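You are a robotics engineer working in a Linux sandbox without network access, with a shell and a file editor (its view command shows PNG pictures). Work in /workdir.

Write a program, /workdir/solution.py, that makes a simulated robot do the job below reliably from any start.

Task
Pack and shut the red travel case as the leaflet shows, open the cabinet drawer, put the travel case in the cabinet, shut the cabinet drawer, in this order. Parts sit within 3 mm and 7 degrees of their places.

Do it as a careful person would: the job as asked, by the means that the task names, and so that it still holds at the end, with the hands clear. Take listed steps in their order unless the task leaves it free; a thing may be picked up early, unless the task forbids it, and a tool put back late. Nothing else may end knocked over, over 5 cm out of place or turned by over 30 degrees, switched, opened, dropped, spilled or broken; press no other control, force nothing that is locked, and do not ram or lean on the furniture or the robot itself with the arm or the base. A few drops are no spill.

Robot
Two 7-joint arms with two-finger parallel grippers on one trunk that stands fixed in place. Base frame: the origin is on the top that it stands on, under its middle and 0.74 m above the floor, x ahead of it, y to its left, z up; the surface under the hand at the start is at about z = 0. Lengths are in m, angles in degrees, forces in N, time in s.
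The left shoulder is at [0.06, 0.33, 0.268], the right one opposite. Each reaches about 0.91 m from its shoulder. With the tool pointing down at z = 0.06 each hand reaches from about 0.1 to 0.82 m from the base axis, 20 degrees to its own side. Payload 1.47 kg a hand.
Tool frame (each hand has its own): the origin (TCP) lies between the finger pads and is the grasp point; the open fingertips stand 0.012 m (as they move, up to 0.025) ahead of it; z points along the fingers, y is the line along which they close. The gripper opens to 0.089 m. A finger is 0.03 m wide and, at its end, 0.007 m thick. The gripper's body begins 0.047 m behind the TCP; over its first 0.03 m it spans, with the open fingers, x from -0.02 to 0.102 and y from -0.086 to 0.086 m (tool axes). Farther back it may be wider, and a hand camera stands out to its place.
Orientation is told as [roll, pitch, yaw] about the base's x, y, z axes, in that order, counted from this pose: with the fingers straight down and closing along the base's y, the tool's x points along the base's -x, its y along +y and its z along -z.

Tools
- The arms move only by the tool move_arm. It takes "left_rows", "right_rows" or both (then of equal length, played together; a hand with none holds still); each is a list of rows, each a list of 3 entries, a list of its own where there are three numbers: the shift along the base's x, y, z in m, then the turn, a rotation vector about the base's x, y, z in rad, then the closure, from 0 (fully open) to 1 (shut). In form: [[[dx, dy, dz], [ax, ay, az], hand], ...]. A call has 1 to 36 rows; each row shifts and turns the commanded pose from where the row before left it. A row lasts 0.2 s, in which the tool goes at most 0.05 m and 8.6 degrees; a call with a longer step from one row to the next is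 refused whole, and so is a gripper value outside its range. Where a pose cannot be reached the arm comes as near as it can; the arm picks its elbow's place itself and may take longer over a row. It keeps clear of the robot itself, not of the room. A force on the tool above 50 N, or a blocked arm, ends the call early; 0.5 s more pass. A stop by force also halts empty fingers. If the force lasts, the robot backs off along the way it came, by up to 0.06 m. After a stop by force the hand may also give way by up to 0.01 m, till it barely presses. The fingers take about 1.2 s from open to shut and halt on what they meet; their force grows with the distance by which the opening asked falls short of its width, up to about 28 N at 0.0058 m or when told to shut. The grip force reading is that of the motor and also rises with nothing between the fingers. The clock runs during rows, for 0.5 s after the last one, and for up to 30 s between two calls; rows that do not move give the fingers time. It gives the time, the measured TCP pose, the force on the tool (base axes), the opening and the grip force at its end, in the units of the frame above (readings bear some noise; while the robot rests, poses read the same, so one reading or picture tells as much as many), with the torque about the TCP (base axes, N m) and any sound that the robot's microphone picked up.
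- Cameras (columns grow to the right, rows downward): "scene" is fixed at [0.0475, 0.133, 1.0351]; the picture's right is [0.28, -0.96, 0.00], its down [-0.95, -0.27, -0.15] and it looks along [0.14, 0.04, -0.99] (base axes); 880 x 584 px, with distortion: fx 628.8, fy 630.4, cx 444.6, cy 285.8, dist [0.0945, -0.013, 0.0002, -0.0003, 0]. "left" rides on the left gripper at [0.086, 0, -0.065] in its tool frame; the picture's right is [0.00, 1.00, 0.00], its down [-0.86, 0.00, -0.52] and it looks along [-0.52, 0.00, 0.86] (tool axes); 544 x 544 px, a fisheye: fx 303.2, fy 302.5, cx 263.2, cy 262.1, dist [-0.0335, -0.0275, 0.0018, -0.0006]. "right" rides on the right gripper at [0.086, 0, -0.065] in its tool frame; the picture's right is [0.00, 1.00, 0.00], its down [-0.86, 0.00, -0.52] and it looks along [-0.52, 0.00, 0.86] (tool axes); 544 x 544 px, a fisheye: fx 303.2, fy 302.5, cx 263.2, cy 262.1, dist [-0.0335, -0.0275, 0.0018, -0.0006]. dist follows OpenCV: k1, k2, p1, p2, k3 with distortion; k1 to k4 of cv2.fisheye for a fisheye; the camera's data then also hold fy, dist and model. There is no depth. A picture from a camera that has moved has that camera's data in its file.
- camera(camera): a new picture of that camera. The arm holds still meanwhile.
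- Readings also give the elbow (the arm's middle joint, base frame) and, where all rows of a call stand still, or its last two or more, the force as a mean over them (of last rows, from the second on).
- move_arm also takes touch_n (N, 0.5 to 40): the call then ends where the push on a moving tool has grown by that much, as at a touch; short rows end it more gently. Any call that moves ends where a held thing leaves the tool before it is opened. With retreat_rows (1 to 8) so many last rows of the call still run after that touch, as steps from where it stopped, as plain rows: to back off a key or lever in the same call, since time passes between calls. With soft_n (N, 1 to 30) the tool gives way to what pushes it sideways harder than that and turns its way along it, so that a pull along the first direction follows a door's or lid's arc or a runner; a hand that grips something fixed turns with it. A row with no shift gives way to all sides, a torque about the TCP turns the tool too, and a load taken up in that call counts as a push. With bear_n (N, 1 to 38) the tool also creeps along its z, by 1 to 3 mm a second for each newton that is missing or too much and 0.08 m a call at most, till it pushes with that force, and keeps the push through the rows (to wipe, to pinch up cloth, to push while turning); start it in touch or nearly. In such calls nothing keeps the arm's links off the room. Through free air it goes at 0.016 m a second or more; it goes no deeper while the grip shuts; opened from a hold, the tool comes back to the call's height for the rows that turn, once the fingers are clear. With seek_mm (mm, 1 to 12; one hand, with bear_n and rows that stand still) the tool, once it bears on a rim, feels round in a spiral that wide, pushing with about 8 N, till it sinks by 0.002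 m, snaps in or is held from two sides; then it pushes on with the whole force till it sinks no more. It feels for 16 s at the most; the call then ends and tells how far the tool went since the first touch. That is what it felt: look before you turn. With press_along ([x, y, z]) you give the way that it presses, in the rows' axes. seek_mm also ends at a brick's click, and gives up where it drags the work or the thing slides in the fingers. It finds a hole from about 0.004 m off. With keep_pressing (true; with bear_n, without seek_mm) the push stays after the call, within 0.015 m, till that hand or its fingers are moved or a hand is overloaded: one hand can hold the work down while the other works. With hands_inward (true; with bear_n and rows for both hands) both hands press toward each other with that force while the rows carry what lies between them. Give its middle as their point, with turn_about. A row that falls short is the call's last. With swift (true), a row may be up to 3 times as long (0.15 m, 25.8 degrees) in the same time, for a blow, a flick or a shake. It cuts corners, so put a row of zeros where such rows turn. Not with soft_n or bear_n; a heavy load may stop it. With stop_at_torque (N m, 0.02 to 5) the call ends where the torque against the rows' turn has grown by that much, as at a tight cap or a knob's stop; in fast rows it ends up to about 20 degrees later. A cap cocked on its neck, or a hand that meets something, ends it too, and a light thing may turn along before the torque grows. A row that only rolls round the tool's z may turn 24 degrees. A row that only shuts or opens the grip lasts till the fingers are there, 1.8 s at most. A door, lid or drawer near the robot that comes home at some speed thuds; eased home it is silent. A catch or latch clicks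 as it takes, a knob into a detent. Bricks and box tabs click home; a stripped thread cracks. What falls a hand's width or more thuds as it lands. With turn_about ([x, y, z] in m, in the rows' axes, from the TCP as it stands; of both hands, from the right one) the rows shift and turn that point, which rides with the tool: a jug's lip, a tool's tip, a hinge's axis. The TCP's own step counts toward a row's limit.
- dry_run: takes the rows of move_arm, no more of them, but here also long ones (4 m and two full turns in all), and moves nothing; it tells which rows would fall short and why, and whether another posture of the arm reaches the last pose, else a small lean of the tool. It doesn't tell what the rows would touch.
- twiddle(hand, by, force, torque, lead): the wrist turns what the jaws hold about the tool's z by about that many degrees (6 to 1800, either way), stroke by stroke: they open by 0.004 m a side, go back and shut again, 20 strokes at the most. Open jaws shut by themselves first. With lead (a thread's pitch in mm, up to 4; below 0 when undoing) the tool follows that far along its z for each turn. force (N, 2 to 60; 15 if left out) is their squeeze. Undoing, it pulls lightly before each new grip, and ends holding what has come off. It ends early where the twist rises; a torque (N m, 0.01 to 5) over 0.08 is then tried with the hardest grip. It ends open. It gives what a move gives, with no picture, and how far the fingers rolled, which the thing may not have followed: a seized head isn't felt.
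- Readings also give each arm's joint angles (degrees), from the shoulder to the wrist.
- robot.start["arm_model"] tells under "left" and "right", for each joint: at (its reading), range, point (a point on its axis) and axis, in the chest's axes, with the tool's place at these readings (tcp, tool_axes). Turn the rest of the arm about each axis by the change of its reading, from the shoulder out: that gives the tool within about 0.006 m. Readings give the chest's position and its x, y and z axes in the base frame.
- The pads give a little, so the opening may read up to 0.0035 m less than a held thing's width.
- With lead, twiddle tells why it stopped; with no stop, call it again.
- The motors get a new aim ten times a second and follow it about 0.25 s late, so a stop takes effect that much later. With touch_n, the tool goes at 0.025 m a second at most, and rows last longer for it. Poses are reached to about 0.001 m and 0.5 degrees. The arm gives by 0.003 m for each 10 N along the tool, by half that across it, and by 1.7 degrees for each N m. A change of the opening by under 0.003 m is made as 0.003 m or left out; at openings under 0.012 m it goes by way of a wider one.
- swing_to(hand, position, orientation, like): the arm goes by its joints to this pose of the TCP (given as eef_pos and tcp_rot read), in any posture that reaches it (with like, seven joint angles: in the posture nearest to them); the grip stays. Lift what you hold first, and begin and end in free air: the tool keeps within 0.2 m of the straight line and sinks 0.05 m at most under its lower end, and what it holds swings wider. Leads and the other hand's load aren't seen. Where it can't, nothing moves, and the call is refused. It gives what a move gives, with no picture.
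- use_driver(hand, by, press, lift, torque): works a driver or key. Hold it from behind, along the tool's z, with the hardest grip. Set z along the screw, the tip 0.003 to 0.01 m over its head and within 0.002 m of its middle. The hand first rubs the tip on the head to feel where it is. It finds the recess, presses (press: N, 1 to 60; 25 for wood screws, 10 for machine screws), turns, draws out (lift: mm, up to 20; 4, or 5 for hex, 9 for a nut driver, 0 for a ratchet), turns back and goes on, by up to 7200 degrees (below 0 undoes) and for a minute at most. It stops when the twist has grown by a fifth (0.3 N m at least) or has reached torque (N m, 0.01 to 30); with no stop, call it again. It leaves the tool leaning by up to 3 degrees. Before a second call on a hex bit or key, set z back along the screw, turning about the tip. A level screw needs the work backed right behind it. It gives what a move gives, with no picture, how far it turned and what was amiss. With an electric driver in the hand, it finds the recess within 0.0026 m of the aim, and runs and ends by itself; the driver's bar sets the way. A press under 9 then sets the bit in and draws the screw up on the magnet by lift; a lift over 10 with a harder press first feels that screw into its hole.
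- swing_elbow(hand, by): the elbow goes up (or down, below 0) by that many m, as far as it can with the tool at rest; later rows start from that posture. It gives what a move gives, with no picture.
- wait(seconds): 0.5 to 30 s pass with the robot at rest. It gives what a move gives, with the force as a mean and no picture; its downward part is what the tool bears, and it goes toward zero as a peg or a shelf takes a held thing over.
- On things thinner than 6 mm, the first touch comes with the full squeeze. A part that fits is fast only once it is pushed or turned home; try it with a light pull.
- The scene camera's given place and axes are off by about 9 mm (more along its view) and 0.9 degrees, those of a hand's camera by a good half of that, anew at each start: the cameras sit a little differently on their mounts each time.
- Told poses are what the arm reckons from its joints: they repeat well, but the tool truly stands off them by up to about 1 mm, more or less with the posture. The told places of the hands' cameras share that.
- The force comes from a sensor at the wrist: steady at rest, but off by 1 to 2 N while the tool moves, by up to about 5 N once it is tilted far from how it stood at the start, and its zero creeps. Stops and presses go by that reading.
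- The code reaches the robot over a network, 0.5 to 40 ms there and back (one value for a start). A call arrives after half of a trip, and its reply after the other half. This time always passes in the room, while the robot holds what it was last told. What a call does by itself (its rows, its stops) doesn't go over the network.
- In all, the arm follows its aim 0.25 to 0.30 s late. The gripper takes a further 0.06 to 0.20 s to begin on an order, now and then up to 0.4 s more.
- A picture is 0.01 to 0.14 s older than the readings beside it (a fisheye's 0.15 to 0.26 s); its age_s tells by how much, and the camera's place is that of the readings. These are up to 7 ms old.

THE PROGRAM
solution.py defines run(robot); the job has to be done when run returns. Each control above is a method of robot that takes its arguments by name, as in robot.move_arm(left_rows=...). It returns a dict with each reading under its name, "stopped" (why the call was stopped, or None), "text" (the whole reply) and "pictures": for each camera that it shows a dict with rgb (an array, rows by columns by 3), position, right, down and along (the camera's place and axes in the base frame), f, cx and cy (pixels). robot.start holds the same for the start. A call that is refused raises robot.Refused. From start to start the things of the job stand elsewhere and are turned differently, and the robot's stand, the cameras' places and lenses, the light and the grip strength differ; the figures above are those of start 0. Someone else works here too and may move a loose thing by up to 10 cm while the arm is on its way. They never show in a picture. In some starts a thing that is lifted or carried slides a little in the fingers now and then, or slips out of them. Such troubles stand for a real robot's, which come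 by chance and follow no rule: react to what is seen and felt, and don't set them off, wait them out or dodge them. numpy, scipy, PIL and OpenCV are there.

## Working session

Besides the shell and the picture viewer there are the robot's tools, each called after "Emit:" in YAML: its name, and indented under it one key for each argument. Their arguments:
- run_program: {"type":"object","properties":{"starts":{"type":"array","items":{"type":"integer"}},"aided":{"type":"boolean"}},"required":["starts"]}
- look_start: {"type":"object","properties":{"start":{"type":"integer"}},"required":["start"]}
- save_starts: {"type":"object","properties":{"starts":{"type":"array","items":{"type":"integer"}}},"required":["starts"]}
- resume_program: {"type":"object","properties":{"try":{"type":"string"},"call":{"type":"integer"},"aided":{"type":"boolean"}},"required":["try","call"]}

Start 0 reads:
time: 0.0
left_eef_pos: [0.3759, 0.519, 0.3297]
left_tcp_rot: [0.1, 0.1, -0.2]
left_ft_force: [0.0, 0.0, 0.0]
left_wrist_torque: [0.0, 0.0, 0.0]
left_finger_gap: 0.0888
left_grasp_force: 0.0
left_joint angles: [-35.9, -21.6, 4.1, 121.6, 1.4, 80.0, 147.6]
left_elbow: [0.0139, 0.292, 0.56]
right_eef_pos: [0.3865, 0.0642, 0.3083]
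right_tcp_rot: [0.0, 0.0, -0.1]
right_ft_force: [0.0, 0.0, 0.0]
right_wrist_torque: [0.0, 0.0, 0.0]
right_finger_gap: 0.0888
right_grasp_force: 0.0
right_joint angles: [46.3, 6.4, 4.4, 96.1, -0.5, 77.5, -129.2]
right_elbow: [0.1159, -0.2659, 0.553]
chest position: [-0.0001, -0.0, 0.2679]
chest axes: [[1.0, -0.0002, 0.0], [0.0002, 1.0, 0.0], [0.0, 0.0, 1.0]]
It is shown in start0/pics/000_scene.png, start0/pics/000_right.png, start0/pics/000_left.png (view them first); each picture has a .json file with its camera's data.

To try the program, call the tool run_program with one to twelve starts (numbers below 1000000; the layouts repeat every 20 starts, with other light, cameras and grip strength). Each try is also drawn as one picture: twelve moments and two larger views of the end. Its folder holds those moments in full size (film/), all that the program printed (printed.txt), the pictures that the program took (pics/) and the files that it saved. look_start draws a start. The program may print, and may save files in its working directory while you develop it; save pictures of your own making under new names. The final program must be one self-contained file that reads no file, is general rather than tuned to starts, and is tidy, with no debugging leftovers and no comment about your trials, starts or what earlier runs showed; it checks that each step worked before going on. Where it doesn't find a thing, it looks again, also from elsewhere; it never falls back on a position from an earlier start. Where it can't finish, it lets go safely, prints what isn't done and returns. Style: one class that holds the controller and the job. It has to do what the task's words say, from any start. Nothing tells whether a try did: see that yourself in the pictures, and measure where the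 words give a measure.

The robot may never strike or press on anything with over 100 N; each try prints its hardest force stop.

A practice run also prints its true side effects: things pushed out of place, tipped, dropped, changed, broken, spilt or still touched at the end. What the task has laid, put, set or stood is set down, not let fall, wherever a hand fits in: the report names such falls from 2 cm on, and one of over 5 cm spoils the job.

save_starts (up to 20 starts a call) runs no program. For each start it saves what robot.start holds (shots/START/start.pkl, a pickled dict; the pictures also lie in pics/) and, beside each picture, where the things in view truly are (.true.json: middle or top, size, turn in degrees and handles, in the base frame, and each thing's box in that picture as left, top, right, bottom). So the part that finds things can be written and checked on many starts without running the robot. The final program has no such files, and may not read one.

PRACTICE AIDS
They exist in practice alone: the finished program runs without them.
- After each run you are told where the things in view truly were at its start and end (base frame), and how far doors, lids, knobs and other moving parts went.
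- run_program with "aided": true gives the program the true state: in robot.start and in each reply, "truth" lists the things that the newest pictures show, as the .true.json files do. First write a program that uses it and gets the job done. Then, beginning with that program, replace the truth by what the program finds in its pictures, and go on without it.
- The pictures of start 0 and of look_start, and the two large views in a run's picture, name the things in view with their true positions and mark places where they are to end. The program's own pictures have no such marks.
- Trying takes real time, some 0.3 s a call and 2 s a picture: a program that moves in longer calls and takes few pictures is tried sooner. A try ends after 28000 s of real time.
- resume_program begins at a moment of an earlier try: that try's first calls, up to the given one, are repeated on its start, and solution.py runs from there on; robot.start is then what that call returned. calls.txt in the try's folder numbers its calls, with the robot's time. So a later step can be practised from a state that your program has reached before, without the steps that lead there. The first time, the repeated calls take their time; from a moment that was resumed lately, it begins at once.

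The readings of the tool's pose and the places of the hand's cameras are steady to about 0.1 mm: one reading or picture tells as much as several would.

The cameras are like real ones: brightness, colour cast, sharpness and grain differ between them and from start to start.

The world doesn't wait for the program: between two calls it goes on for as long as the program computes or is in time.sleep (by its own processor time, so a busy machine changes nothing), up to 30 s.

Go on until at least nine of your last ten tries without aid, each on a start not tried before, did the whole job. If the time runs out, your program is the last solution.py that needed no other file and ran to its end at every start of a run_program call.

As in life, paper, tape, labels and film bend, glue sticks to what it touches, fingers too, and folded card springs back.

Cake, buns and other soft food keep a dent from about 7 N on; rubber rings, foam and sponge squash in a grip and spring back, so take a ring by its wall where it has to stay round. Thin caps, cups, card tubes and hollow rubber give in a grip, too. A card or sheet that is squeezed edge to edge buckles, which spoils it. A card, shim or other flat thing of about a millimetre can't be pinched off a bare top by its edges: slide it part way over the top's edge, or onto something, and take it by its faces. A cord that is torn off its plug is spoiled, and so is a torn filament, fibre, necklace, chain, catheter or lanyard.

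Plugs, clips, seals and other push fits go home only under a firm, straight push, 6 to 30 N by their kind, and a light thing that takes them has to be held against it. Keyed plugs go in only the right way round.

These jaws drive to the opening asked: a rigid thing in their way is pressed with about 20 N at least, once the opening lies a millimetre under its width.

```bash
cd /workdir; ls -laR . | head -50; cat start0/pics/*.json; nproc; free -g; python3 -V; pip list 2>/dev/null
```

```text
.:
total 16
drwxr-xr-x  4 agent agent 4096 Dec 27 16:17 .
drwxr-xr-x 22 root  root  4096 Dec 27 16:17 ..
drwxr-xr-x  2 agent agent 4096 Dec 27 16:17 pics
drwxr-xr-x  3 agent agent 4096 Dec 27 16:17 start0

./pics:
total 8
drwxr-xr-x 2 agent agent 4096 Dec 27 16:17 .
drwxr-xr-x 4 agent agent 4096 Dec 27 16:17 ..

./start0:
total 12
drwxr-xr-x 3 agent agent 4096 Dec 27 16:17 .
drwxr-xr-x 4 agent agent 4096 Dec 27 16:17 ..
drwxr-xr-x 2 agent agent 4096 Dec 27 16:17 pics

./start0/pics:
total 1408
drwxr-xr-x 2 agent agent   4096 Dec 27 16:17 .
drwxr-xr-x 3 agent agent   4096 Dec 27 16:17 ..
-rw-r--r-- 1 agent agent    271 Jan  1  1970 000_left.json
-rw-r--r-- 1 agent agent 424787 Jan  1  1970 000_left.png
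-rw-r--r-- 1 agent agent    275 Jan  1  1970 000_right.json
-rw-r--r-- 1 agent agent 428605 Jan  1  1970 000_right.png
-rw-r--r-- 1 agent agent    275 Jan  1  1970 000_scene.json
-rw-r--r-- 1 agent agent 564105 Jan  1  1970 000_scene.png
{"position": [0.2899, 0.5196, 0.3944], "right": [0.0046, 1.0, 0.001], "down": [0.856, -0.0044, 0.5171], "along": [0.5171, -0.0015, -0.856], "f": 303.2, "cx": 263.2, "cy": 262.1, "fy": 302.5, "dist": [-0.0335, -0.0275, 0.0018, -0.0006], "model": "fisheye", "age_s": 0.242}{"position": [0.3006, 0.0628, 0.3725], "right": [0.0021, 1.0, -0.0015], "down": [0.8551, -0.0011, 0.5185], "along": [0.5185, -0.0024, -0.8551], "f": 303.2, "cx": 263.2, "cy": 262.1, "fy": 302.5, "dist": [-0.0335, -0.0275, 0.0018, -0.0006], "model": "fisheye", "age_s": 0.155}{"position": [0.0475, 0.133, 1.0351], "right": [0.2762, -0.9611, 0.0], "down": [-0.9506, -0.2732, -0.1471], "along": [0.1414, 0.0406, -0.9891], "f": 628.8, "cx": 444.6, "cy": 285.8, "fy": 630.4, "dist": [0.0945, -0.013, 0.0002, -0.0003, 0], "model": "radial", "age_s": 0.044}2
               total        used        free      shared  buff/cache   available
Mem:               3           0           3           0           0           3
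Swap:              0           0           0
Python 3.13.15
```

View /workdir/start0/pics/000_scene.png

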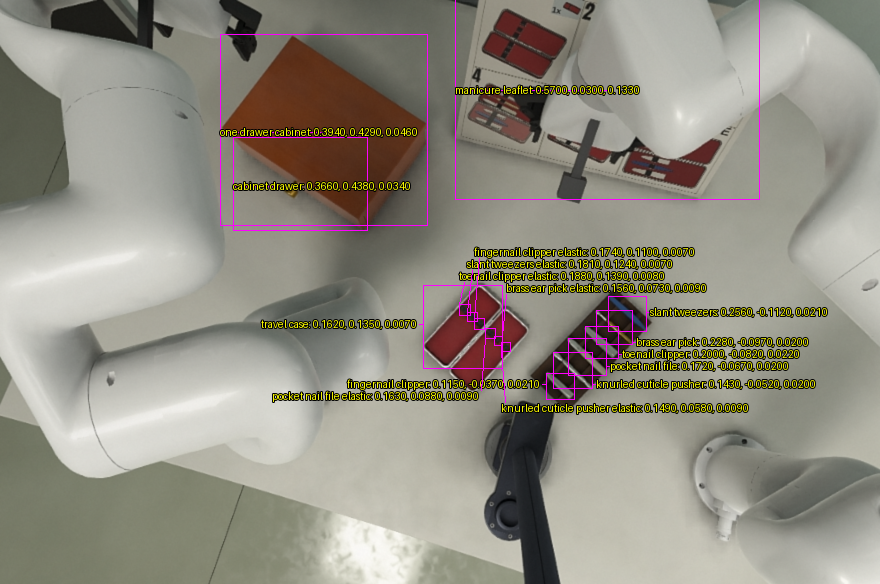

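View /workdir/start0/pics/000_right.png

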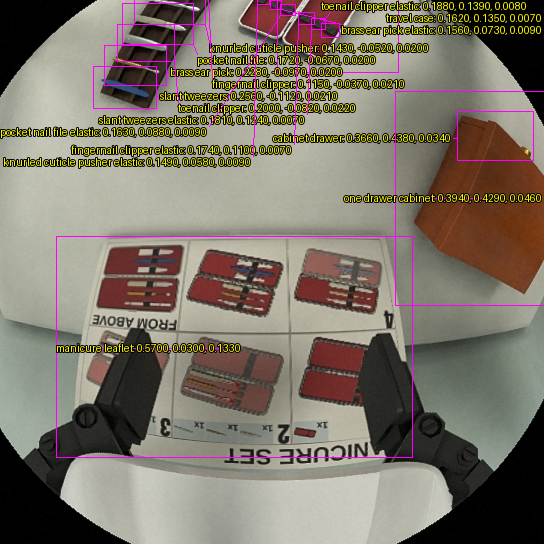

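View /workdir/start0/pics/000_left.png

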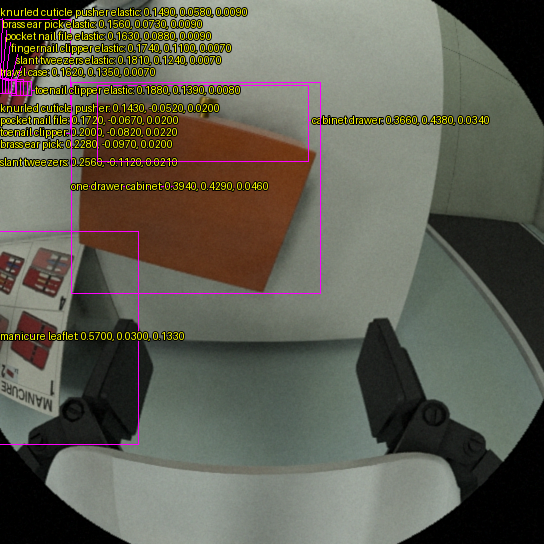

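Emit:
save_starts:
  starts: [0,1,2,3,4,5,6,7,8,9,10,11,12,13,14,15,16,17,18,19]

```text
shots/0: start.pkl, pics/000_scene.true.json, pics/000_right.true.json, pics/000_left.true.json
shots/1: start.pkl, pics/000_scene.true.json, pics/000_right.true.json, pics/000_left.true.json
shots/2: start.pkl, pics/000_scene.true.json, pics/000_right.true.json, pics/000_left.true.json
shots/3: start.pkl, pics/000_scene.true.json, pics/000_right.true.json, pics/000_left.true.json
shots/4: start.pkl, pics/000_scene.true.json, pics/000_right.true.json, pics/000_left.true.json
shots/5: start.pkl, pics/000_scene.true.json, pics/000_right.true.json, pics/000_left.true.json
shots/6: start.pkl, pics/000_scene.true.json, pics/000_right.true.json, pics/000_left.true.json
shots/7: start.pkl, pics/000_scene.true.json, pics/000_right.true.json, pics/000_left.true.json
shots/8: start.pkl, pics/000_scene.true.json, pics/000_right.true.json, pics/000_left.true.json
shots/9: start.pkl, pics/000_scene.true.json, pics/000_right.true.json, pics/000_left.true.json
shots/10: start.pkl, pics/000_scene.true.json, pics/000_right.true.json, pics/000_left.true.json
shots/11: start.pkl, pics/000_scene.true.json, pics/000_right.true.json, pics/000_left.true.json
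shots/12: start.pkl, pics/000_scene.true.json, pics/000_right.true.json, pics/000_left.true.json
shots/13: start.pkl, pics/000_scene.true.json, pics/000_right.true.json, pics/000_left.true.json
shots/14: start.pkl, pics/000_scene.true.json, pics/000_right.true.json, pics/000_left.true.json
shots/15: start.pkl, pics/000_scene.true.json, pics/000_right.true.json, pics/000_left.true.json
shots/16: start.pkl, pics/000_scene.true.json, pics/000_right.true.json, pics/000_left.true.json
shots/17: start.pkl, pics/000_scene.true.json, pics/000_right.true.json, pics/000_left.true.json
shots/18: start.pkl, pics/000_scene.true.json, pics/000_right.true.json, pics/000_left.true.json
shots/19: start.pkl, pics/000_scene.true.json, pics/000_right.true.json, pics/000_left.true.json
```

```bash
cd /workdir; ls -R shots | head -30; ls pics | head; python3 -c "
import numpy, scipy, cv2, PIL; print(numpy.__version__, scipy.__version__, cv2.__version__, PIL.__version__)
try:
    import matplotlib; print('mpl')
except Exception as e: print(e)
try:
    import torch; print('torch')
except Exception as e: print(e)
try:
    import sklearn; print('skl')
except Exception as e: print(e)
"
```

```text
shots:
0
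1
10
11
12
13
14
15
16
17
18
19
2
3
4
5
6
7
8
9

shots/0:
pics
start.pkl

shots/0/pics:
000_left.json
000_left.png
000_left.true.json
2.3.5 1.16.1 4.12.0 12.3.0
No module named 'matplotlib'
No module named 'torch'
No module named 'sklearn'
```

```bash
cd /workdir; python3 -c "
import json,pickle
d=json.load(open('shots/0/pics/000_scene.true.json'))
print(type(d))
for t in (d if isinstance(d,list) else d.items()): print(t)
s=pickle.load(open('shots/0/start.pkl','rb'))
for k,v in s.items():
    if k!='pictures': print(k, v)
print({k:{a:(b if a!='rgb' else b.shape) for a,b in v.items()} for k,v in s['pictures'].items()})
"
```

```text
<class 'dict'>
('time_s', 0.0)
('things', [{'name': 'travel case', 'centre': [0.162, 0.135, 0.007], 'size': [0.14, 0.056, 0.013], 'yaw': 154.0, 'tilt': 0, 'foot_top_z': [0.0, 0.013], 'box': [423, 285, 502, 368]}, {'name': 'knurled cuticle pusher', 'centre': [0.143, -0.052, 0.02], 'size': [0.08, 0.006, 0.004], 'yaw': -118.0, 'tilt': 0, 'foot_top_z': [0.018, 0.022], 'box': [553, 352, 592, 388]}, {'name': 'brass ear pick', 'centre': [0.228, -0.097, 0.02], 'size': [0.074, 0.005, 0.004], 'yaw': -118.0, 'tilt': 0, 'foot_top_z': [0.018, 0.022], 'box': [596, 310, 632, 344]}, {'name': 'pocket nail file', 'centre': [0.172, -0.067, 0.02], 'size': [0.08, 0.009, 0.004], 'yaw': -118.0, 'tilt': 0, 'foot_top_z': [0.018, 0.022], 'box': [568, 338, 606, 375]}, {'name': 'fingernail clipper', 'centre': [0.115, -0.037, 0.021], 'size': [0.052, 0.01, 0.007], 'yaw': -118.0, 'tilt': 0, 'foot_top_z': [0.018, 0.025], 'box': [546, 373, 574, 399]}, {'name': 'slant tweezers', 'centre': [0.256, -0.112, 0.021], 'size': [0.078, 0.008, 0.005], 'yaw': -118.0, 'tilt': 0, 'foot_top_z': [0.018, 0.023], 'box': [608, 296, 646, 331]}, {'name': 'toenail clipper', 'centre': [0.2, -0.082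, 0.022], 'size': [0.062, 0.012, 0.007], 'yaw': -118.0, 'tilt': 0, 'foot_top_z': [0.018, 0.025], 'box': [585, 326, 618, 358]}, {'name': 'cabinet drawer', 'centre': [0.366, 0.438, 0.034], 'handles': [[0.288, 0.462, 0.044]], 'moves': 'slides', 'axis': [-0.95, 0.3, 0.0], 'now': 0.0, 'shut_open': [0.0, 0.135], 'box': [233, 137, 367, 230]}, {'name': 'manicure leaflet', 'centre': [0.57, 0.03, 0.133], 'size': [0.42, 0.193, 0.265], 'yaw': -88.0, 'tilt': 0, 'foot_top_z': [0.0, 0.265], 'box': [455, -20, 759, 199]}, {'name': 'one drawer cabinet', 'centre': [0.394, 0.429, 0.046], 'size': [0.258, 0.187, 0.092], 'yaw': -108.0, 'tilt': 0, 'foot_top_z': [0.0, 0.092], 'box': [220, 34, 427, 225]}, {'name': 'toenail clipper elastic', 'centre': [0.188, 0.139, 0.008], 'moves': 'slides', 'axis': [0.0, 0.0, 1.0], 'now': -0.0, 'shut_open': [0.0, 0.004], 'box': [459, 304, 470, 315]}, {'name': 'slant tweezers elastic', 'centre': [0.181, 0.124, 0.007], 'moves': 'slides', 'axis': [0.0, 0.0, 1.0], 'now': -0.0, 'shut_open': [0.0, 0.004], 'box': [467, 312, 477, 321]}, {'name': 'fingernail clipper elastic', 'centre': [0.174, 0.11, 0.007], 'moves': 'slides', 'axis': [0.0, 0.0, 1.0], 'now': -0.0, 'shut_open': [0.0, 0.004], 'box': [474, 318, 484, 329]}, {'name': 'pocket nail file elastic', 'centre': [0.163, 0.088, 0.009], 'moves': 'slides', 'axis': [0.0, 0.0, 1.0], 'now': -0.0, 'shut_open': [0.0, 0.004], 'box': [485, 328, 495, 338]}, {'name': 'brass ear pick elastic', 'centre': [0.156, 0.073, 0.009], 'moves': 'slides', 'axis': [0.0, 0.0, 1.0], 'now': -0.0, 'shut_open': [0.0, 0.004], 'box': [494, 336, 502, 345]}, {'name': 'knurled cuticle pusher elastic', 'centre': [0.149, 0.058, 0.009], 'moves': 'slides', 'axis': [0.0, 0.0, 1.0], 'now': -0.0, 'shut_open': [0.0, 0.004], 'box': [501, 342, 510, 351]}])
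stopped None
text time: 0.0
left_eef_pos: [0.3759, 0.519, 0.3297]
left_tcp_rot: [0.1, 0.1, -0.2]
left_ft_force: [0.0, 0.0, 0.0]
left_wrist_torque: [0.0, 0.0, 0.0]
left_finger_gap: 0.0888
left_grasp_force: 0.0
left_joint angles: [-35.9, -21.6, 4.1, 121.6, 1.4, 80.0, 147.6]
left_elbow: [0.0139, 0.292, 0.56]
right_eef_pos: [0.3865, 0.0642, 0.3083]
right_tcp_rot: [0.0, 0.0, -0.1]
right_ft_force: [0.0, 0.0, 0.0]
right_wrist_torque: [0.0, 0.0, 0.0]
right_finger_gap: 0.0888
right_grasp_force: 0.0
right_joint angles: [46.3, 6.4, 4.4, 96.1, -0.5, 77.5, -129.2]
right_elbow: [0.1159, -0.2659, 0.553]
chest position: [-0.0001, -0.0, 0.2679]
chest axes: [[1.0, -0.0002, 0.0], [0.0002, 1.0, 0.0], [0.0, 0.0, 1.0]]
time 0.0
left_eef_pos [0.3759, 0.519, 0.3297]
left_tcp_rot [0.1, 0.1, -0.2]
left_ft_force [0.0, 0.0, 0.0]
left_wrist_torque [0.0, 0.0, 0.0]
left_finger_gap 0.0888
left_grasp_force 0.0
left_joint angles [-35.9, -21.6, 4.1, 121.6, 1.4, 80.0, 147.6]
left_elbow [0.0139, 0.292, 0.56]
right_eef_pos [0.3865, 0.0642, 0.3083]
right_tcp_rot [0.0, 0.0, -0.1]
right_ft_force [0.0, 0.0, 0.0]
right_wrist_torque [0.0, 0.0, 0.0]
right_finger_gap 0.0888
right_grasp_force 0.0
right_joint angles [46.3, 6.4, 4.4, 96.1, -0.5, 77.5, -129.2]
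right_elbow [0.1159, -0.2659, 0.553]
chest position [-0.0001, -0.0, 0.2679]
chest axes [[1.0, -0.0002, 0.0], [0.0002, 1.0, 0.0], [0.0, 0.0, 1.0]]
arm_model {'left': {'at': [-35.85, -21.61, 4.13, 121.56, 1.38, 80.0, 147.56], 'range': [[-175.0, 175.0], [-116.0, 118.0], [-175.0, 175.0], [-3.0, 181.0], [-175.0, 175.0], [-95.0, 178.0], [-175.0, 175.0]], 'point': [[0.06, 0.33, 0.0], [0.06, 0.33, 0.0], [-0.0275, 0.2668, 0.2724], [0.0142, 0.2922, 0.2917], [0.3119, 0.4778, 0.3085], [0.3119, 0.4778, 0.3085], [0.376, 0.5186, 0.2116]], 'axis': [[0.0, 0.0, -1.0], [-0.5857, 0.8105, 0.0], [0.2985, 0.2157, -0.9297], [-0.5299, 0.8476, 0.0265], [-0.8326, -0.5259, 0.1736], [-0.5336, 0.8457, 0.0028], [0.0014, -0.0024, 1.0]], 'slides': [False, False, False, False, False, False, False], 'tcp': [0.3758, 0.5189, 0.0618], 'tool_axes': [[-1.0, 0.0033, 0.0014], [0.0033, 1.0, 0.0024], [-0.0014, 0.0024, -1.0]]}, 'right': {'at': [46.26, 6.39, 4.4, 96.07, -0.51, 77.55, -129.21], 'range': [[-175.0, 175.0], [-116.0, 118.0], [-175.0, 175.0], [-3.0, 181.0], [-175.0, 175.0], [-95.0, 178.0], [-175.0, 175.0]], 'point': [[0.06, -0.33, 0.0], [0.06, -0.33, 0.0], [0.0826, -0.3064, 0.2912], [0.1156, -0.2661, 0.2854], [0.3384, 0.0054, 0.2872], [0.3384, 0.0054, 0.2872], [0.3865, 0.0642, 0.1903]], 'axis': [[0.0, 0.0, 1.0], [-0.7224, 0.6914, 0.0], [0.077, 0.0805, 0.9938], [-0.773, 0.6344, 0.0085], [0.6181, 0.756, -0.2155], [-0.7742, 0.6329, -0.0002], [0.0003, 0.0, -1.0]], 'slides': [False, False, False, False, False, False, False], 'tcp': [0.3866, 0.0642, 0.0405], 'tool_axes': [[-1.0, 0.0009, -0.0003], [0.0009, 1.0, 0.0], [0.0003, 0.0, -1.0]]}}
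{'scene': {'position': array([0.0475, 0.133 , 1.0351]), 'right': array([ 0.2762, -0.9611,  0.    ]), 'down': array([-0.9506, -0.2732, -0.1471]), 'along': array([ 0.1414,  0.0406, -0.9891]), 'f': 628.8, 'cx': 444.6, 'cy': 285.8, 'fy': 630.4, 'dist': array([ 0.0945, -0.013 ,  0.0002, -0.0003,  0.    ]), 'model': 'radial', 'age_s': 0.044, 'rgb': (584, 880, 3)}, 'right': {'position': array([0.3006, 0.0628, 0.3725]), 'right': array([ 0.0021,  1.    , -0.0015]), 'down': array([ 0.8551, -0.0011,  0.5185]), 'along': array([ 0.5185, -0.0024, -0.8551]), 'f': 303.2, 'cx': 263.2, 'cy': 262.1, 'fy': 302.5, 'dist': array([-0.0335, -0.0275,  0.0018, -0.0006]), 'model': 'fisheye', 'age_s': 0.155, 'rgb': (544, 544, 3)}, 'left': {'position': array([0.2899, 0.5196, 0.3944]), 'right': array([0.0046, 1.    , 0.001 ]), 'down': array([ 0.856 , -0.0044,  0.5171]), 'along': array([ 0.5171, -0.0015, -0.856 ]), 'f': 303.2, 'cx': 263.2, 'cy': 262.1, 'fy': 302.5, 'dist': array([-0.0335, -0.0275,  0.0018, -0.0006]), 'model': 'fisheye', 'age_s': 0.242, 'rgb': (544, 544, 3)}}
```

```bash
cd /workdir; mkdir -p v; python3 -c "
import cv2, numpy as np
for g in range(2):
    ims=[cv2.resize(cv2.imread(f'shots/{i}/pics/000_scene.png'),(587,389),interpolation=cv2.INTER_AREA) for i in range(g*10,g*10+10)]
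    for k,im in enumerate(ims): cv2.putText(im,str(g*10+k),(5,25),0,0.9,(0,255,255),2)
    ims+= [ims[0]*0]*2
    cv2.imwrite(f'v/m{g}.png',np.vstack([np.hstack(ims[r*3:r*3+3]) for r in range(4)]))
"
```

```text
(no output)
```

View /workdir/v/m0.png

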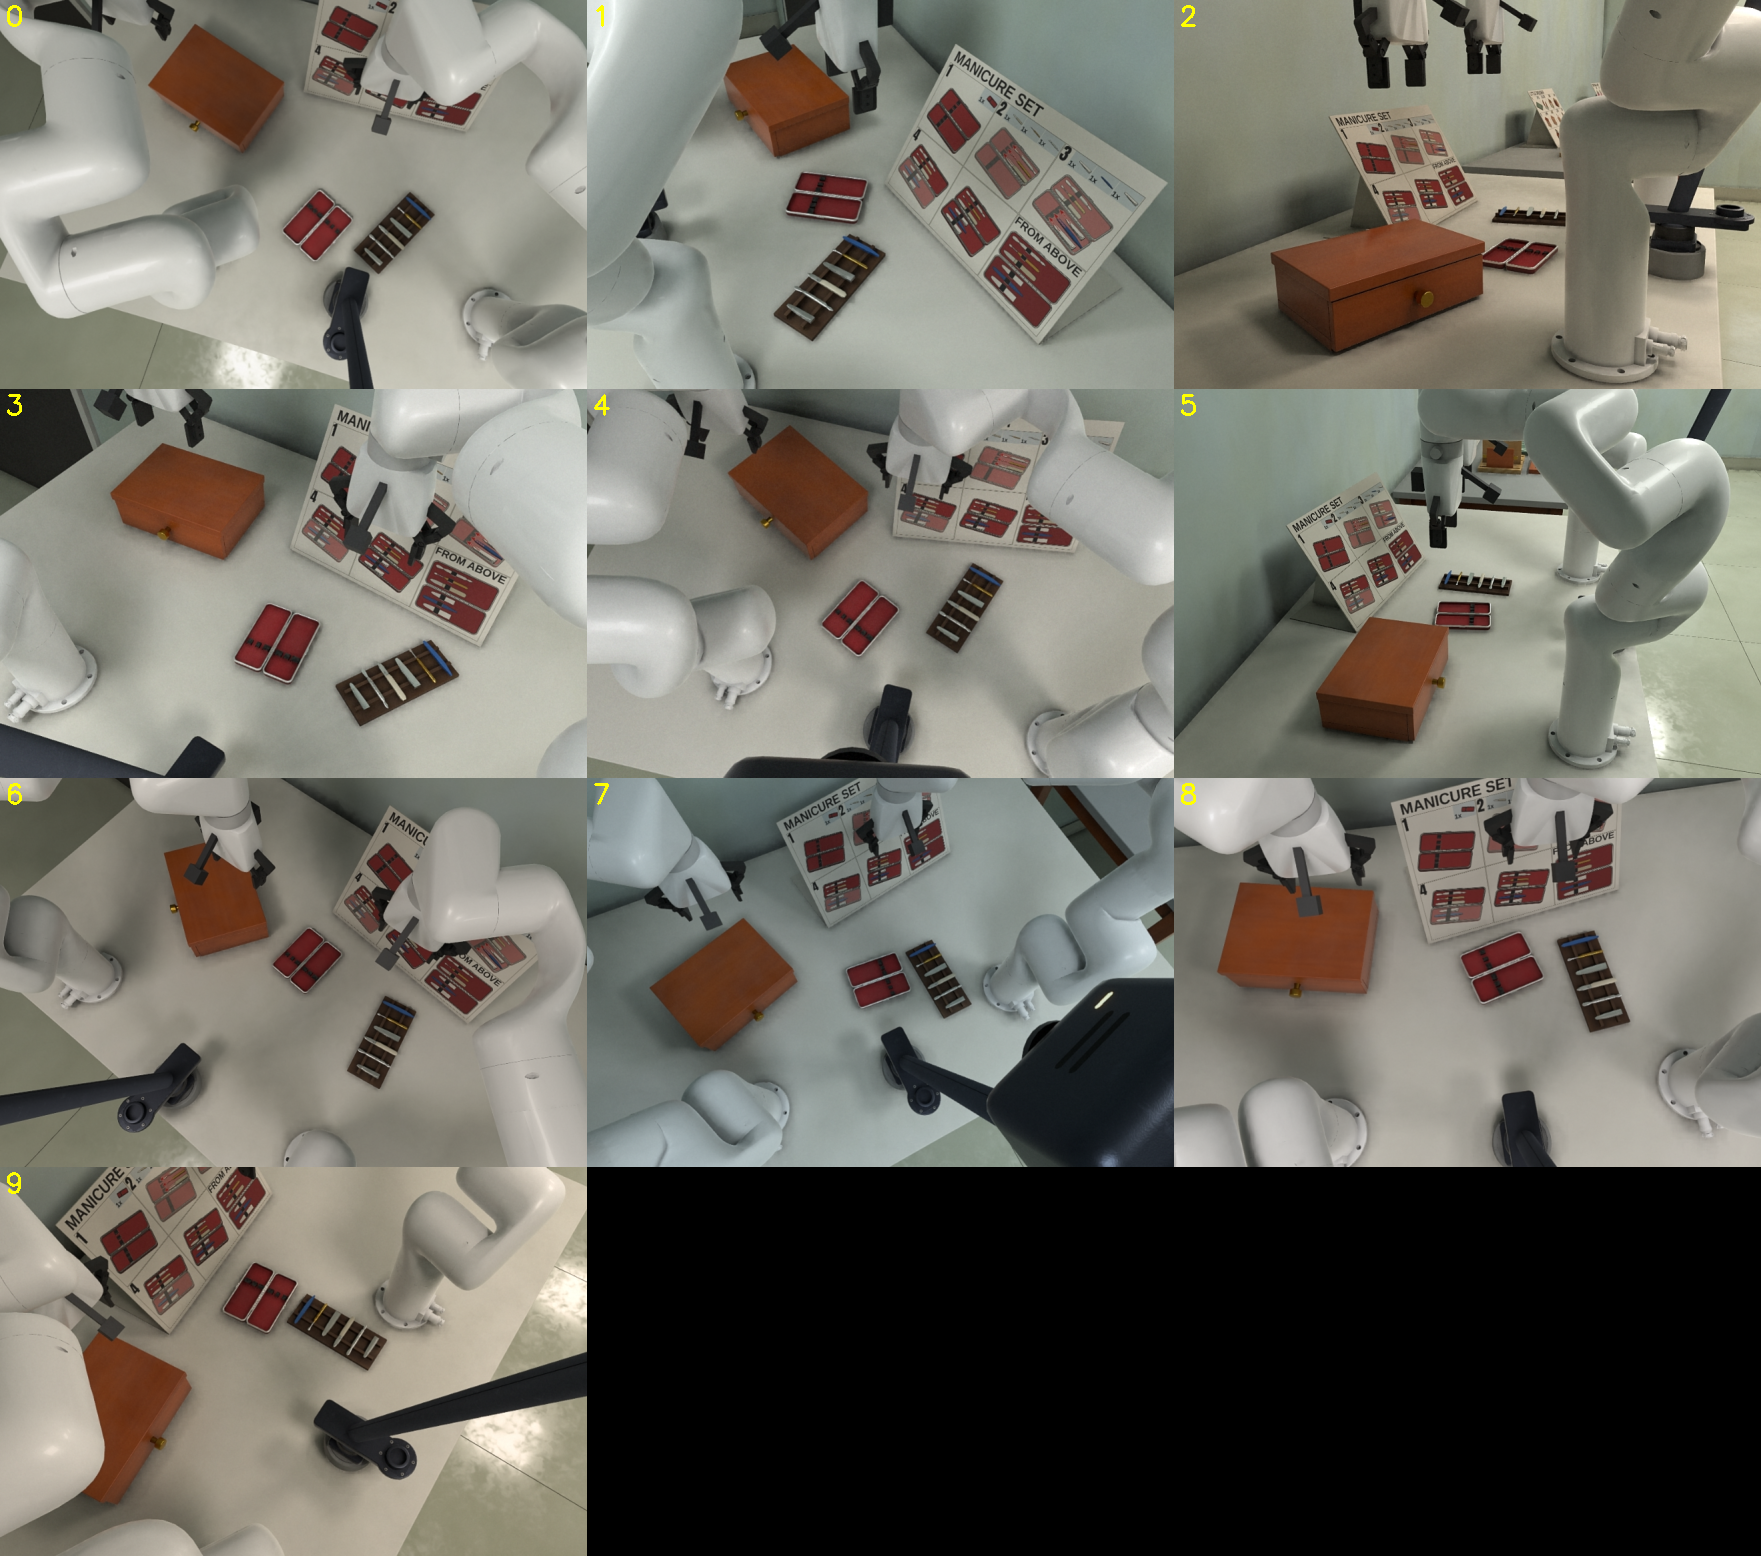

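View /workdir/v/m1.png

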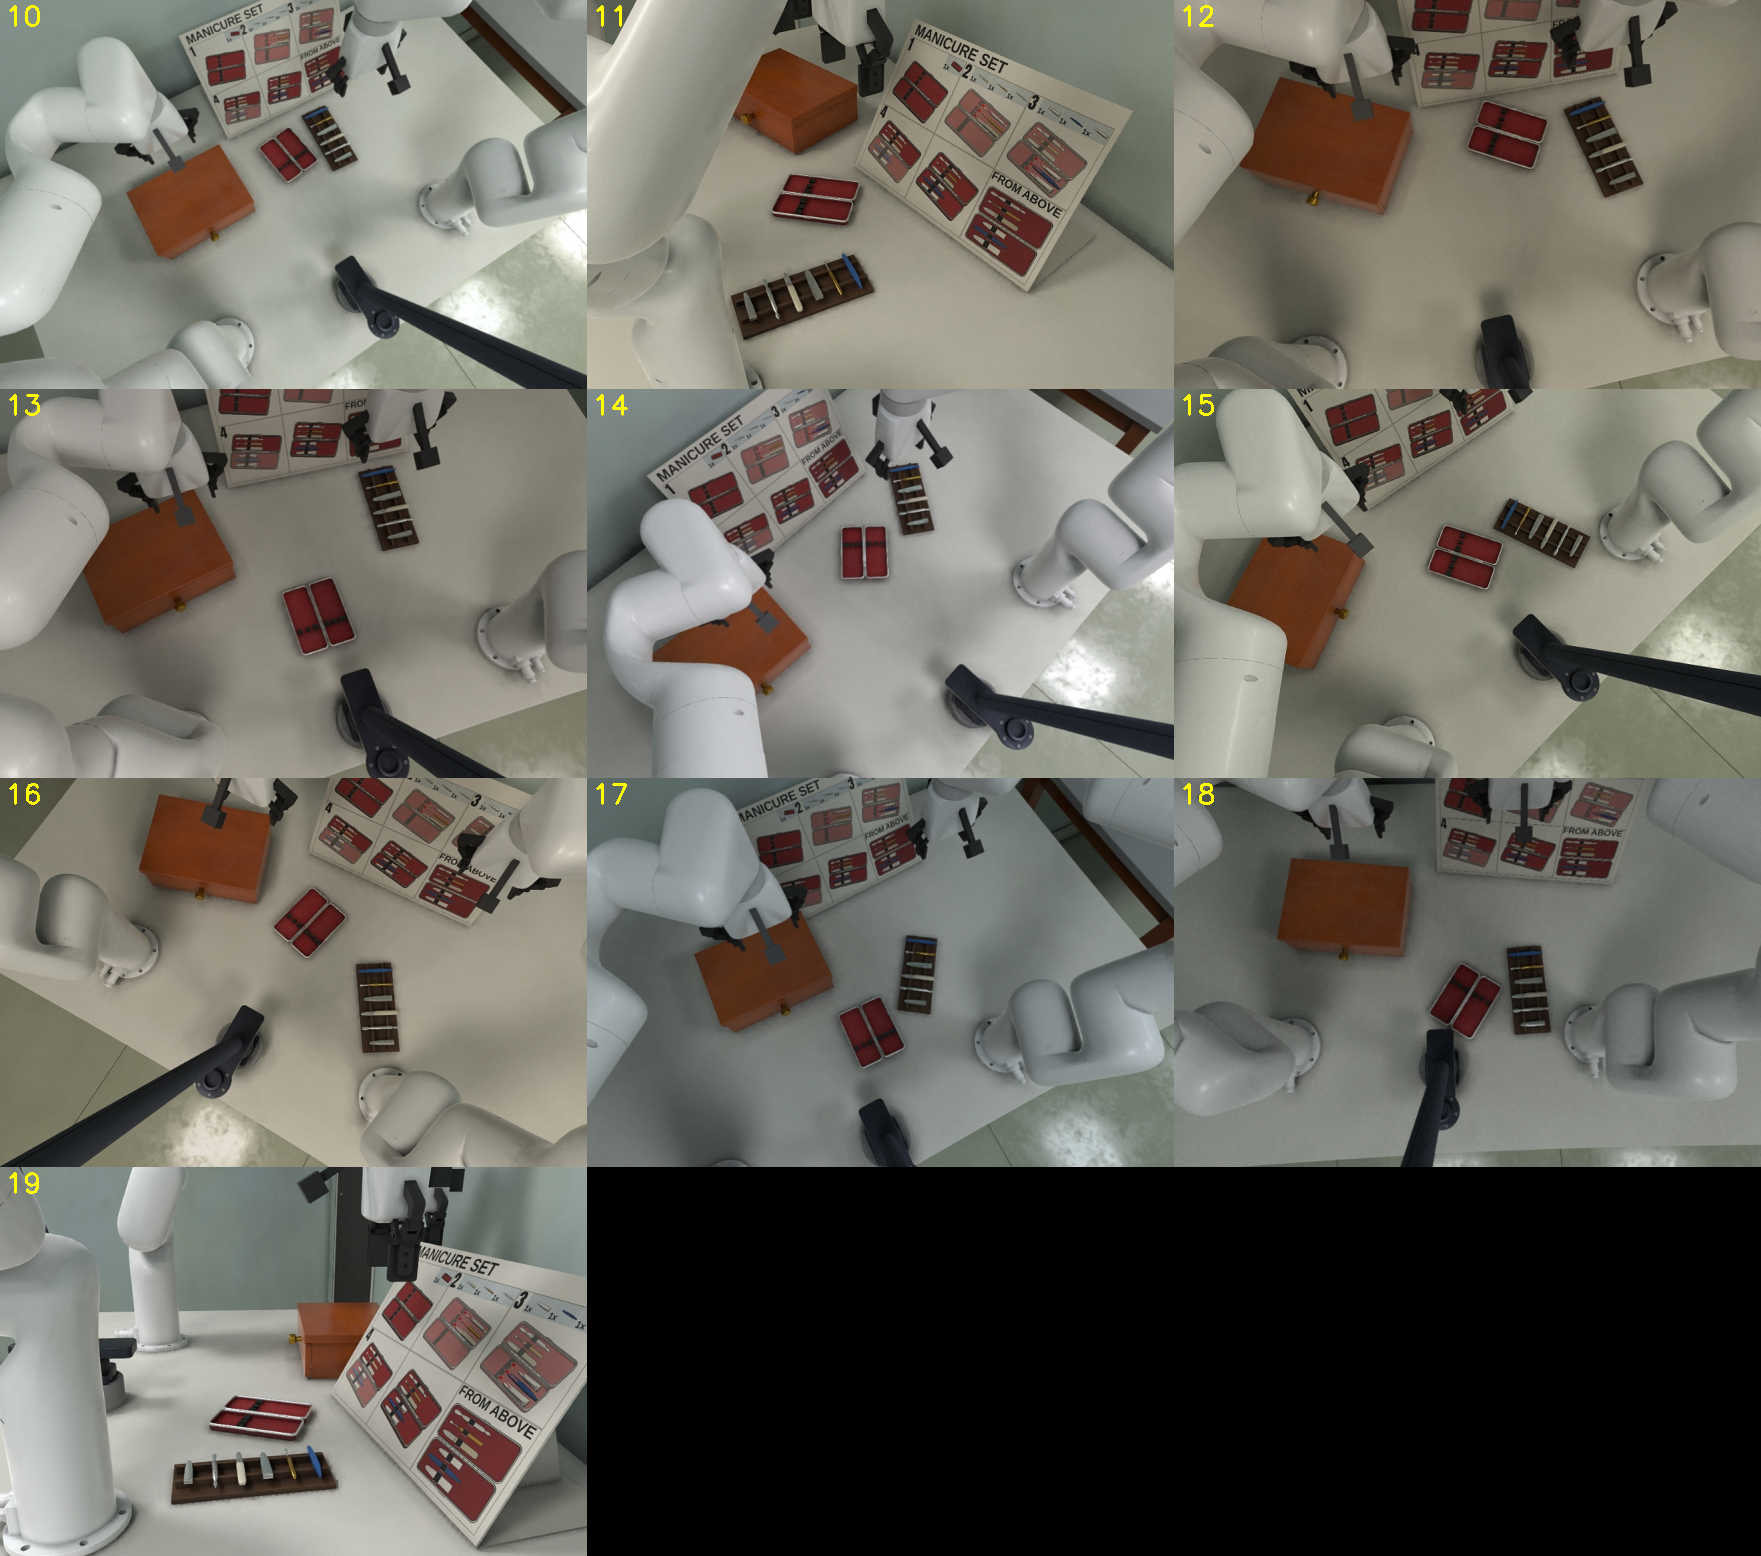

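```bash
cd /workdir; python3 -c "
import json,pickle,numpy as np
for i in range(20):
    T={}
    for c in ['scene','left','right']:
        for t in json.load(open(f'shots/{i}/pics/000_{c}.true.json'))['things']: T[t['name']]=t
    s=pickle.load(open(f'shots/{i}/start.pkl','rb'))
    f=lambda n:(T[n]['centre'][:2],T[n].get('yaw')) if n in T else None
    print(i,'case',f('travel case'),'file',f('pocket nail file'),'cab',f('one drawer cabinet'),'kn',T['cabinet drawer'].get('handles'),'leaf',f('manicure leaflet'),'L',np.round(s['left_eef_pos'],2),'R',np.round(s['right_eef_pos'],2), len(T))
    if i in (0,1,5,9): print('   ',{k:v.get('size') for k,v in T.items() if 'size' in v})
"
python3 -c "
import cv2
a=cv2.imread('shots/1/pics/000_scene.png')[50:530,440:880]
b=cv2.imread('shots/19/pics/000_scene.png')[100:580,440:880]
import numpy as np
cv2.imwrite('v/a.png',cv2.resize(np.hstack([a,b]),None,fx=2,fy=2,interpolation=cv2.INTER_CUBIC))
"
```

```text
0 case ([0.162, 0.135], 154.0) file ([0.172, -0.067], -118.0) cab ([0.394, 0.429], -108.0) kn [[0.288, 0.462, 0.044]] leaf ([0.57, 0.03], -88.0) L [0.38 0.52 0.33] R [0.39 0.06 0.31] 16
    {'travel case': [0.14, 0.056, 0.013], 'knurled cuticle pusher': [0.08, 0.006, 0.004], 'brass ear pick': [0.074, 0.005, 0.004], 'pocket nail file': [0.08, 0.009, 0.004], 'fingernail clipper': [0.052, 0.01, 0.007], 'slant tweezers': [0.078, 0.008, 0.005], 'toenail clipper': [0.062, 0.012, 0.007], 'manicure leaflet': [0.42, 0.193, 0.265], 'one drawer cabinet': [0.258, 0.187, 0.092]}
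1 case ([0.329, -0.061], -35.0) file ([0.268, -0.235], -59.0) cab ([0.356, 0.257], -81.0) kn [[0.247, 0.24, 0.044]] leaf ([0.589, -0.24], -81.0) L [0.44 0.16 0.28] R [ 0.36 -0.16  0.33] 16
    {'travel case': [0.14, 0.056, 0.013], 'knurled cuticle pusher': [0.08, 0.006, 0.004], 'brass ear pick': [0.074, 0.005, 0.004], 'pocket nail file': [0.08, 0.009, 0.004], 'fingernail clipper': [0.052, 0.01, 0.007], 'slant tweezers': [0.078, 0.008, 0.005], 'toenail clipper': [0.062, 0.012, 0.007], 'one drawer cabinet': [0.258, 0.187, 0.092], 'tool rest': [0.08, 0.2, 0.018], 'manicure leaflet': [0.42, 0.193, 0.265]}
2 case ([0.295, 0.043], 86.0) file ([0.296, -0.222], -81.0) cab ([0.396, 0.309], -115.0) kn [[0.295, 0.355, 0.044]] leaf ([0.611, -0.136], -90.0) L [0.36 0.29 0.34] R [ 0.38 -0.08  0.36] 16
3 case ([0.315, 0.017], 7.0) file ([0.341, -0.163], -121.0) cab None kn [[0.389, 0.371, 0.044]] leaf ([0.603, -0.066], -94.0) L [0.38 0.27 0.34] R [ 0.38 -0.09  0.29] 16
4 case ([0.203, 0.089], -26.0) file ([0.283, -0.098], -111.0) cab ([0.463, 0.321], -120.0) kn [[0.368, 0.376, 0.044]] leaf ([0.553, -0.102], -82.0) L [0.4  0.4  0.29] R [0.39 0.05 0.3 ] 16
5 case ([0.358, -0.07], 7.0) file ([0.333, -0.208], -91.0) cab ([0.454, 0.26], -93.0) kn [[0.343, 0.266, 0.044]] leaf None L [0.35 0.17 0.34] R [ 0.37 -0.12  0.34] 16
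    {'travel case': [0.14, 0.056, 0.013], 'knurled cuticle pusher': [0.08, 0.006, 0.004], 'brass ear pick': [0.074, 0.005, 0.004], 'pocket nail file': [0.08, 0.009, 0.004], 'fingernail clipper': [0.052, 0.01, 0.007], 'slant tweezers': [0.078, 0.008, 0.005], 'toenail clipper': [0.062, 0.012, 0.007], 'one drawer cabinet': [0.258, 0.187, 0.092], 'tool rest': [0.08, 0.2, 0.018]}
6 case ([0.406, -0.07], -4.0) file ([0.342, -0.3], -81.0) cab ([0.391, 0.23], -124.0) kn [[0.299, 0.292, 0.044]] leaf ([0.628, -0.228], -96.0) L [0.38 0.1  0.31] R [ 0.44 -0.23  0.33] 16
7 case ([0.251, -0.046], 84.0) file ([0.145, -0.184], -89.0) cab ([0.358, 0.287], -72.0) kn [[0.253, 0.254, 0.044]] leaf ([0.542, -0.181], -81.0) L [0.41 0.22 0.3 ] R [ 0.43 -0.18  0.25] 16
8 case ([0.304, -0.028], -74.0) file ([0.266, -0.197], -83.0) cab ([0.429, 0.356], -102.0) kn [[0.321, 0.378, 0.044]] leaf ([0.534, -0.071], -81.0) L [0.39 0.25 0.32] R [ 0.38 -0.07  0.34] 16
9 case ([0.354, -0.166], 95.0) file ([0.131, -0.192], -90.0) cab ([0.401, 0.209], -84.0) kn [[0.291, 0.198, 0.044]] leaf ([0.542, -0.197], -87.0) L [0.45 0.12 0.24] R [ 0.37 -0.28  0.3 ] 16
    {'travel case': [0.14, 0.056, 0.013], 'knurled cuticle pusher': [0.08, 0.006, 0.004], 'brass ear pick': [0.074, 0.005, 0.004], 'pocket nail file': [0.08, 0.009, 0.004], 'fingernail clipper': [0.052, 0.01, 0.007], 'slant tweezers': [0.078, 0.008, 0.005], 'toenail clipper': [0.062, 0.012, 0.007], 'one drawer cabinet': [0.258, 0.187, 0.092], 'manicure leaflet': [0.42, 0.193, 0.265]}
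10 case ([0.414, -0.084], 6.0) file ([0.38, -0.185], -95.0) cab ([0.407, 0.232], -90.0) kn [[0.296, 0.232, 0.044]] leaf None L [0.46 0.2  0.25] R [ 0.34 -0.19  0.34] 16
11 case ([0.321, -0.062], -41.0) file ([0.213, -0.225], -96.0) cab ([0.411, 0.256], -73.0) kn [[0.306, 0.224, 0.044]] leaf ([0.581, -0.174], -79.0) L [0.38 0.09 0.32] R [ 0.34 -0.2   0.34] 16
12 case ([0.395, -0.098], -122.0) file ([0.34, -0.294], -82.0) cab ([0.452, 0.225], -119.0) kn [[0.355, 0.279, 0.044]] leaf ([0.609, -0.163], -92.0) L [0.45 0.12 0.28] R [ 0.4  -0.23  0.3 ] 16
13 case ([0.217, -0.016], 0.0) file ([0.392, -0.214], -95.0) cab ([0.416, 0.288], -80.0) kn [[0.308, 0.268, 0.044]] leaf ([0.643, -0.111], -95.0) L [0.42 0.19 0.24] R [ 0.36 -0.15  0.31] 16
14 case ([0.437, -0.074], 136.0) file ([0.425, -0.28], -126.0) cab ([0.439, 0.273], -94.0) kn [[0.329, 0.28, 0.044]] leaf None L [0.42 0.19 0.26] R [ 0.42 -0.2   0.28] 16
15 case ([0.253, -0.006], -152.0) file ([0.177, -0.199], -72.0) cab ([0.439, 0.287], -65.0) kn [[0.339, 0.24, 0.044]] leaf ([0.572, -0.166], -96.0) L [0.36 0.14 0.33] R [ 0.41 -0.21  0.27] 16
16 case ([0.315, -0.022], -14.0) file ([0.21, -0.231], -58.0) cab ([0.346, 0.285], -71.0) kn [[0.242, 0.25, 0.044]] leaf ([0.583, -0.108], -88.0) L [0.36 0.15 0.32] R [ 0.48 -0.27  0.25] 16
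17 case ([0.221, -0.103], -1.0) file ([0.288, -0.234], -124.0) cab ([0.454, 0.082], -90.0) kn [[0.344, 0.083, 0.044]] leaf ([0.673, -0.199], -86.0) L [0.39 0.03 0.33] R [ 0.45 -0.36  0.27] 16
18 case ([0.162, -0.029], 146.0) file ([0.15, -0.197], -88.0) cab ([0.358, 0.199], -97.0) kn [[0.248, 0.212, 0.044]] leaf ([0.534, -0.217], -97.0) L [0.44 0.14 0.24] R [ 0.44 -0.16  0.28] 16
19 case ([0.27, -0.119], -21.0) file ([0.245, -0.261], -86.0) cab ([0.465, 0.197], -93.0) kn [[0.354, 0.202, 0.044]] leaf ([0.54, -0.189], -78.0) L [0.57 0.07 0.26] R [ 0.42 -0.26  0.28] 16
```

View /workdir/v/a.png

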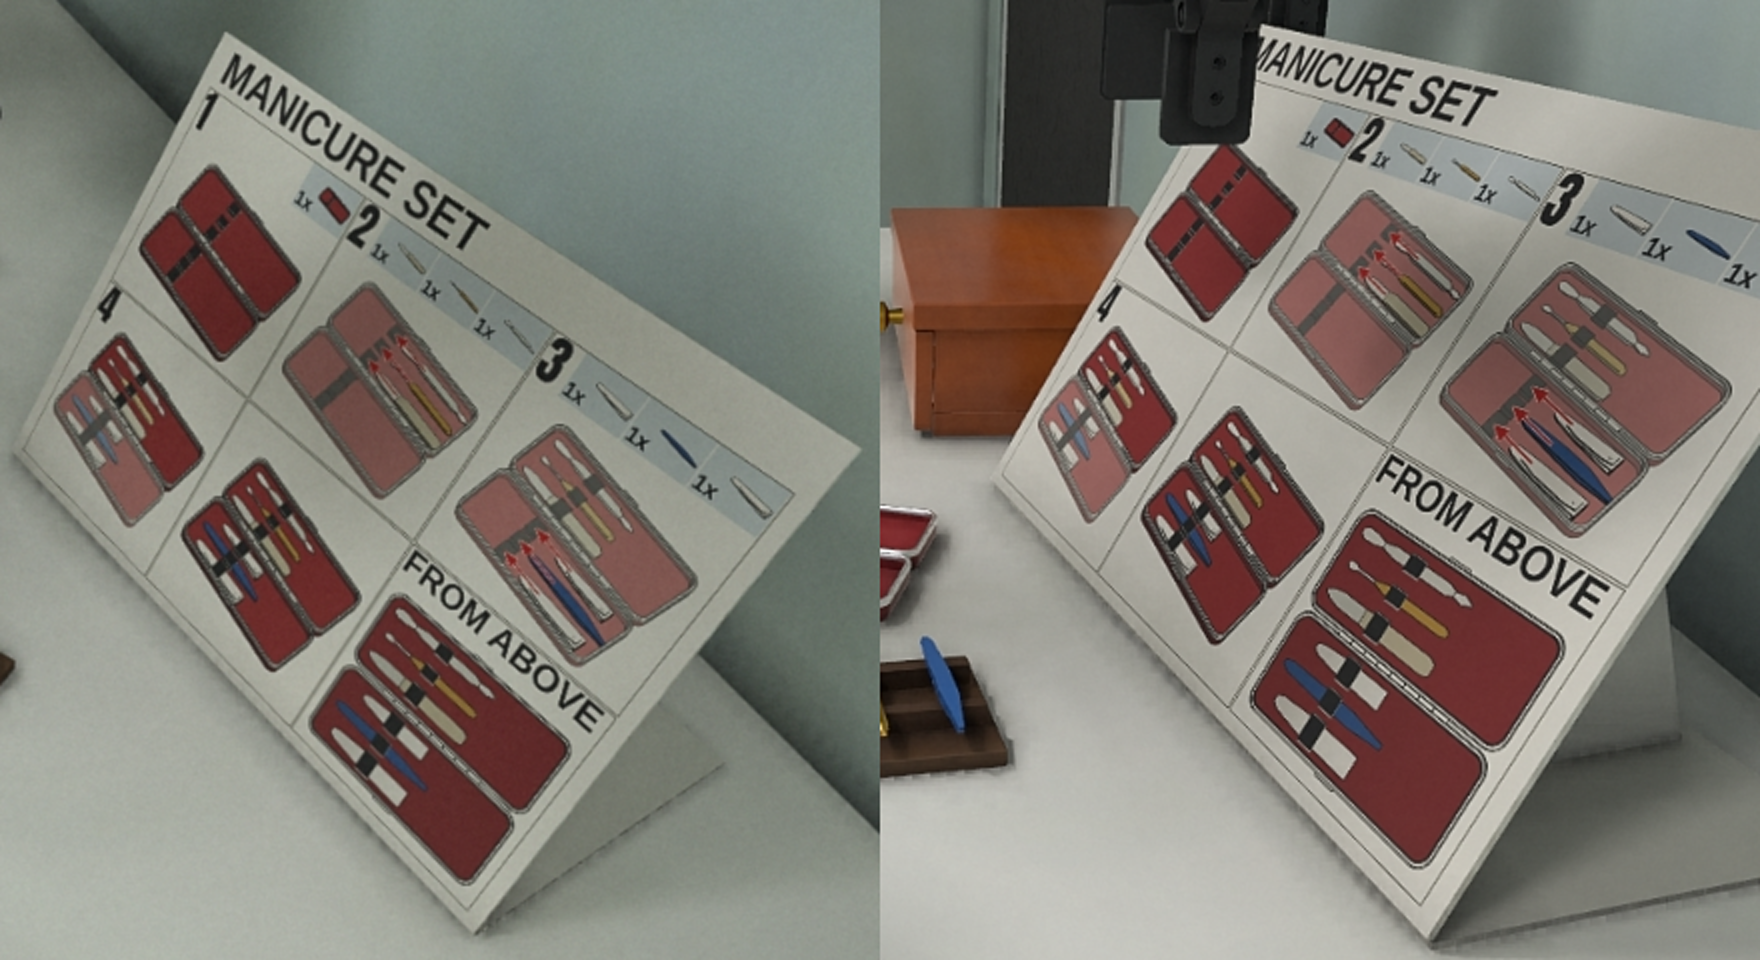

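Emit:
look_start:
  start: 1

```text
time: 0.0
left_eef_pos: [0.435, 0.1577, 0.2763]
left_tcp_rot: [0.0, 0.0, 0.0]
left_ft_force: [0.0, 0.0, 0.0]
left_wrist_torque: [0.0, 0.0, 0.0]
left_finger_gap: 0.0888
left_grasp_force: 0.1
left_joint angles: [39.6, -12.8, -13.6, 122.1, -3.2, 70.4, -152.6]
left_elbow: [0.056, 0.3489, 0.565]
right_eef_pos: [0.3575, -0.1598, 0.3348]
right_tcp_rot: [0.0, 0.0, 0.0]
right_ft_force: [0.0, 0.0, 0.0]
right_wrist_torque: [0.0, 0.0, 0.0]
right_finger_gap: 0.0888
right_grasp_force: 0.1
right_joint angles: [59.3, -29.1, -22.4, 124.4, -10.8, 83.0, -139.2]
right_elbow: [0.026, -0.4261, 0.5483]
chest position: [-0.0001, -0.0001, 0.2682]
chest axes: [[1.0, -0.0002, 0.0], [0.0002, 1.0, 0.0], [0.0, 0.0, 1.0]]
pictures: runs/002_start1/pics/000_scene.png, runs/002_start1/pics/000_right.png, runs/002_start1/pics/000_left.png
```

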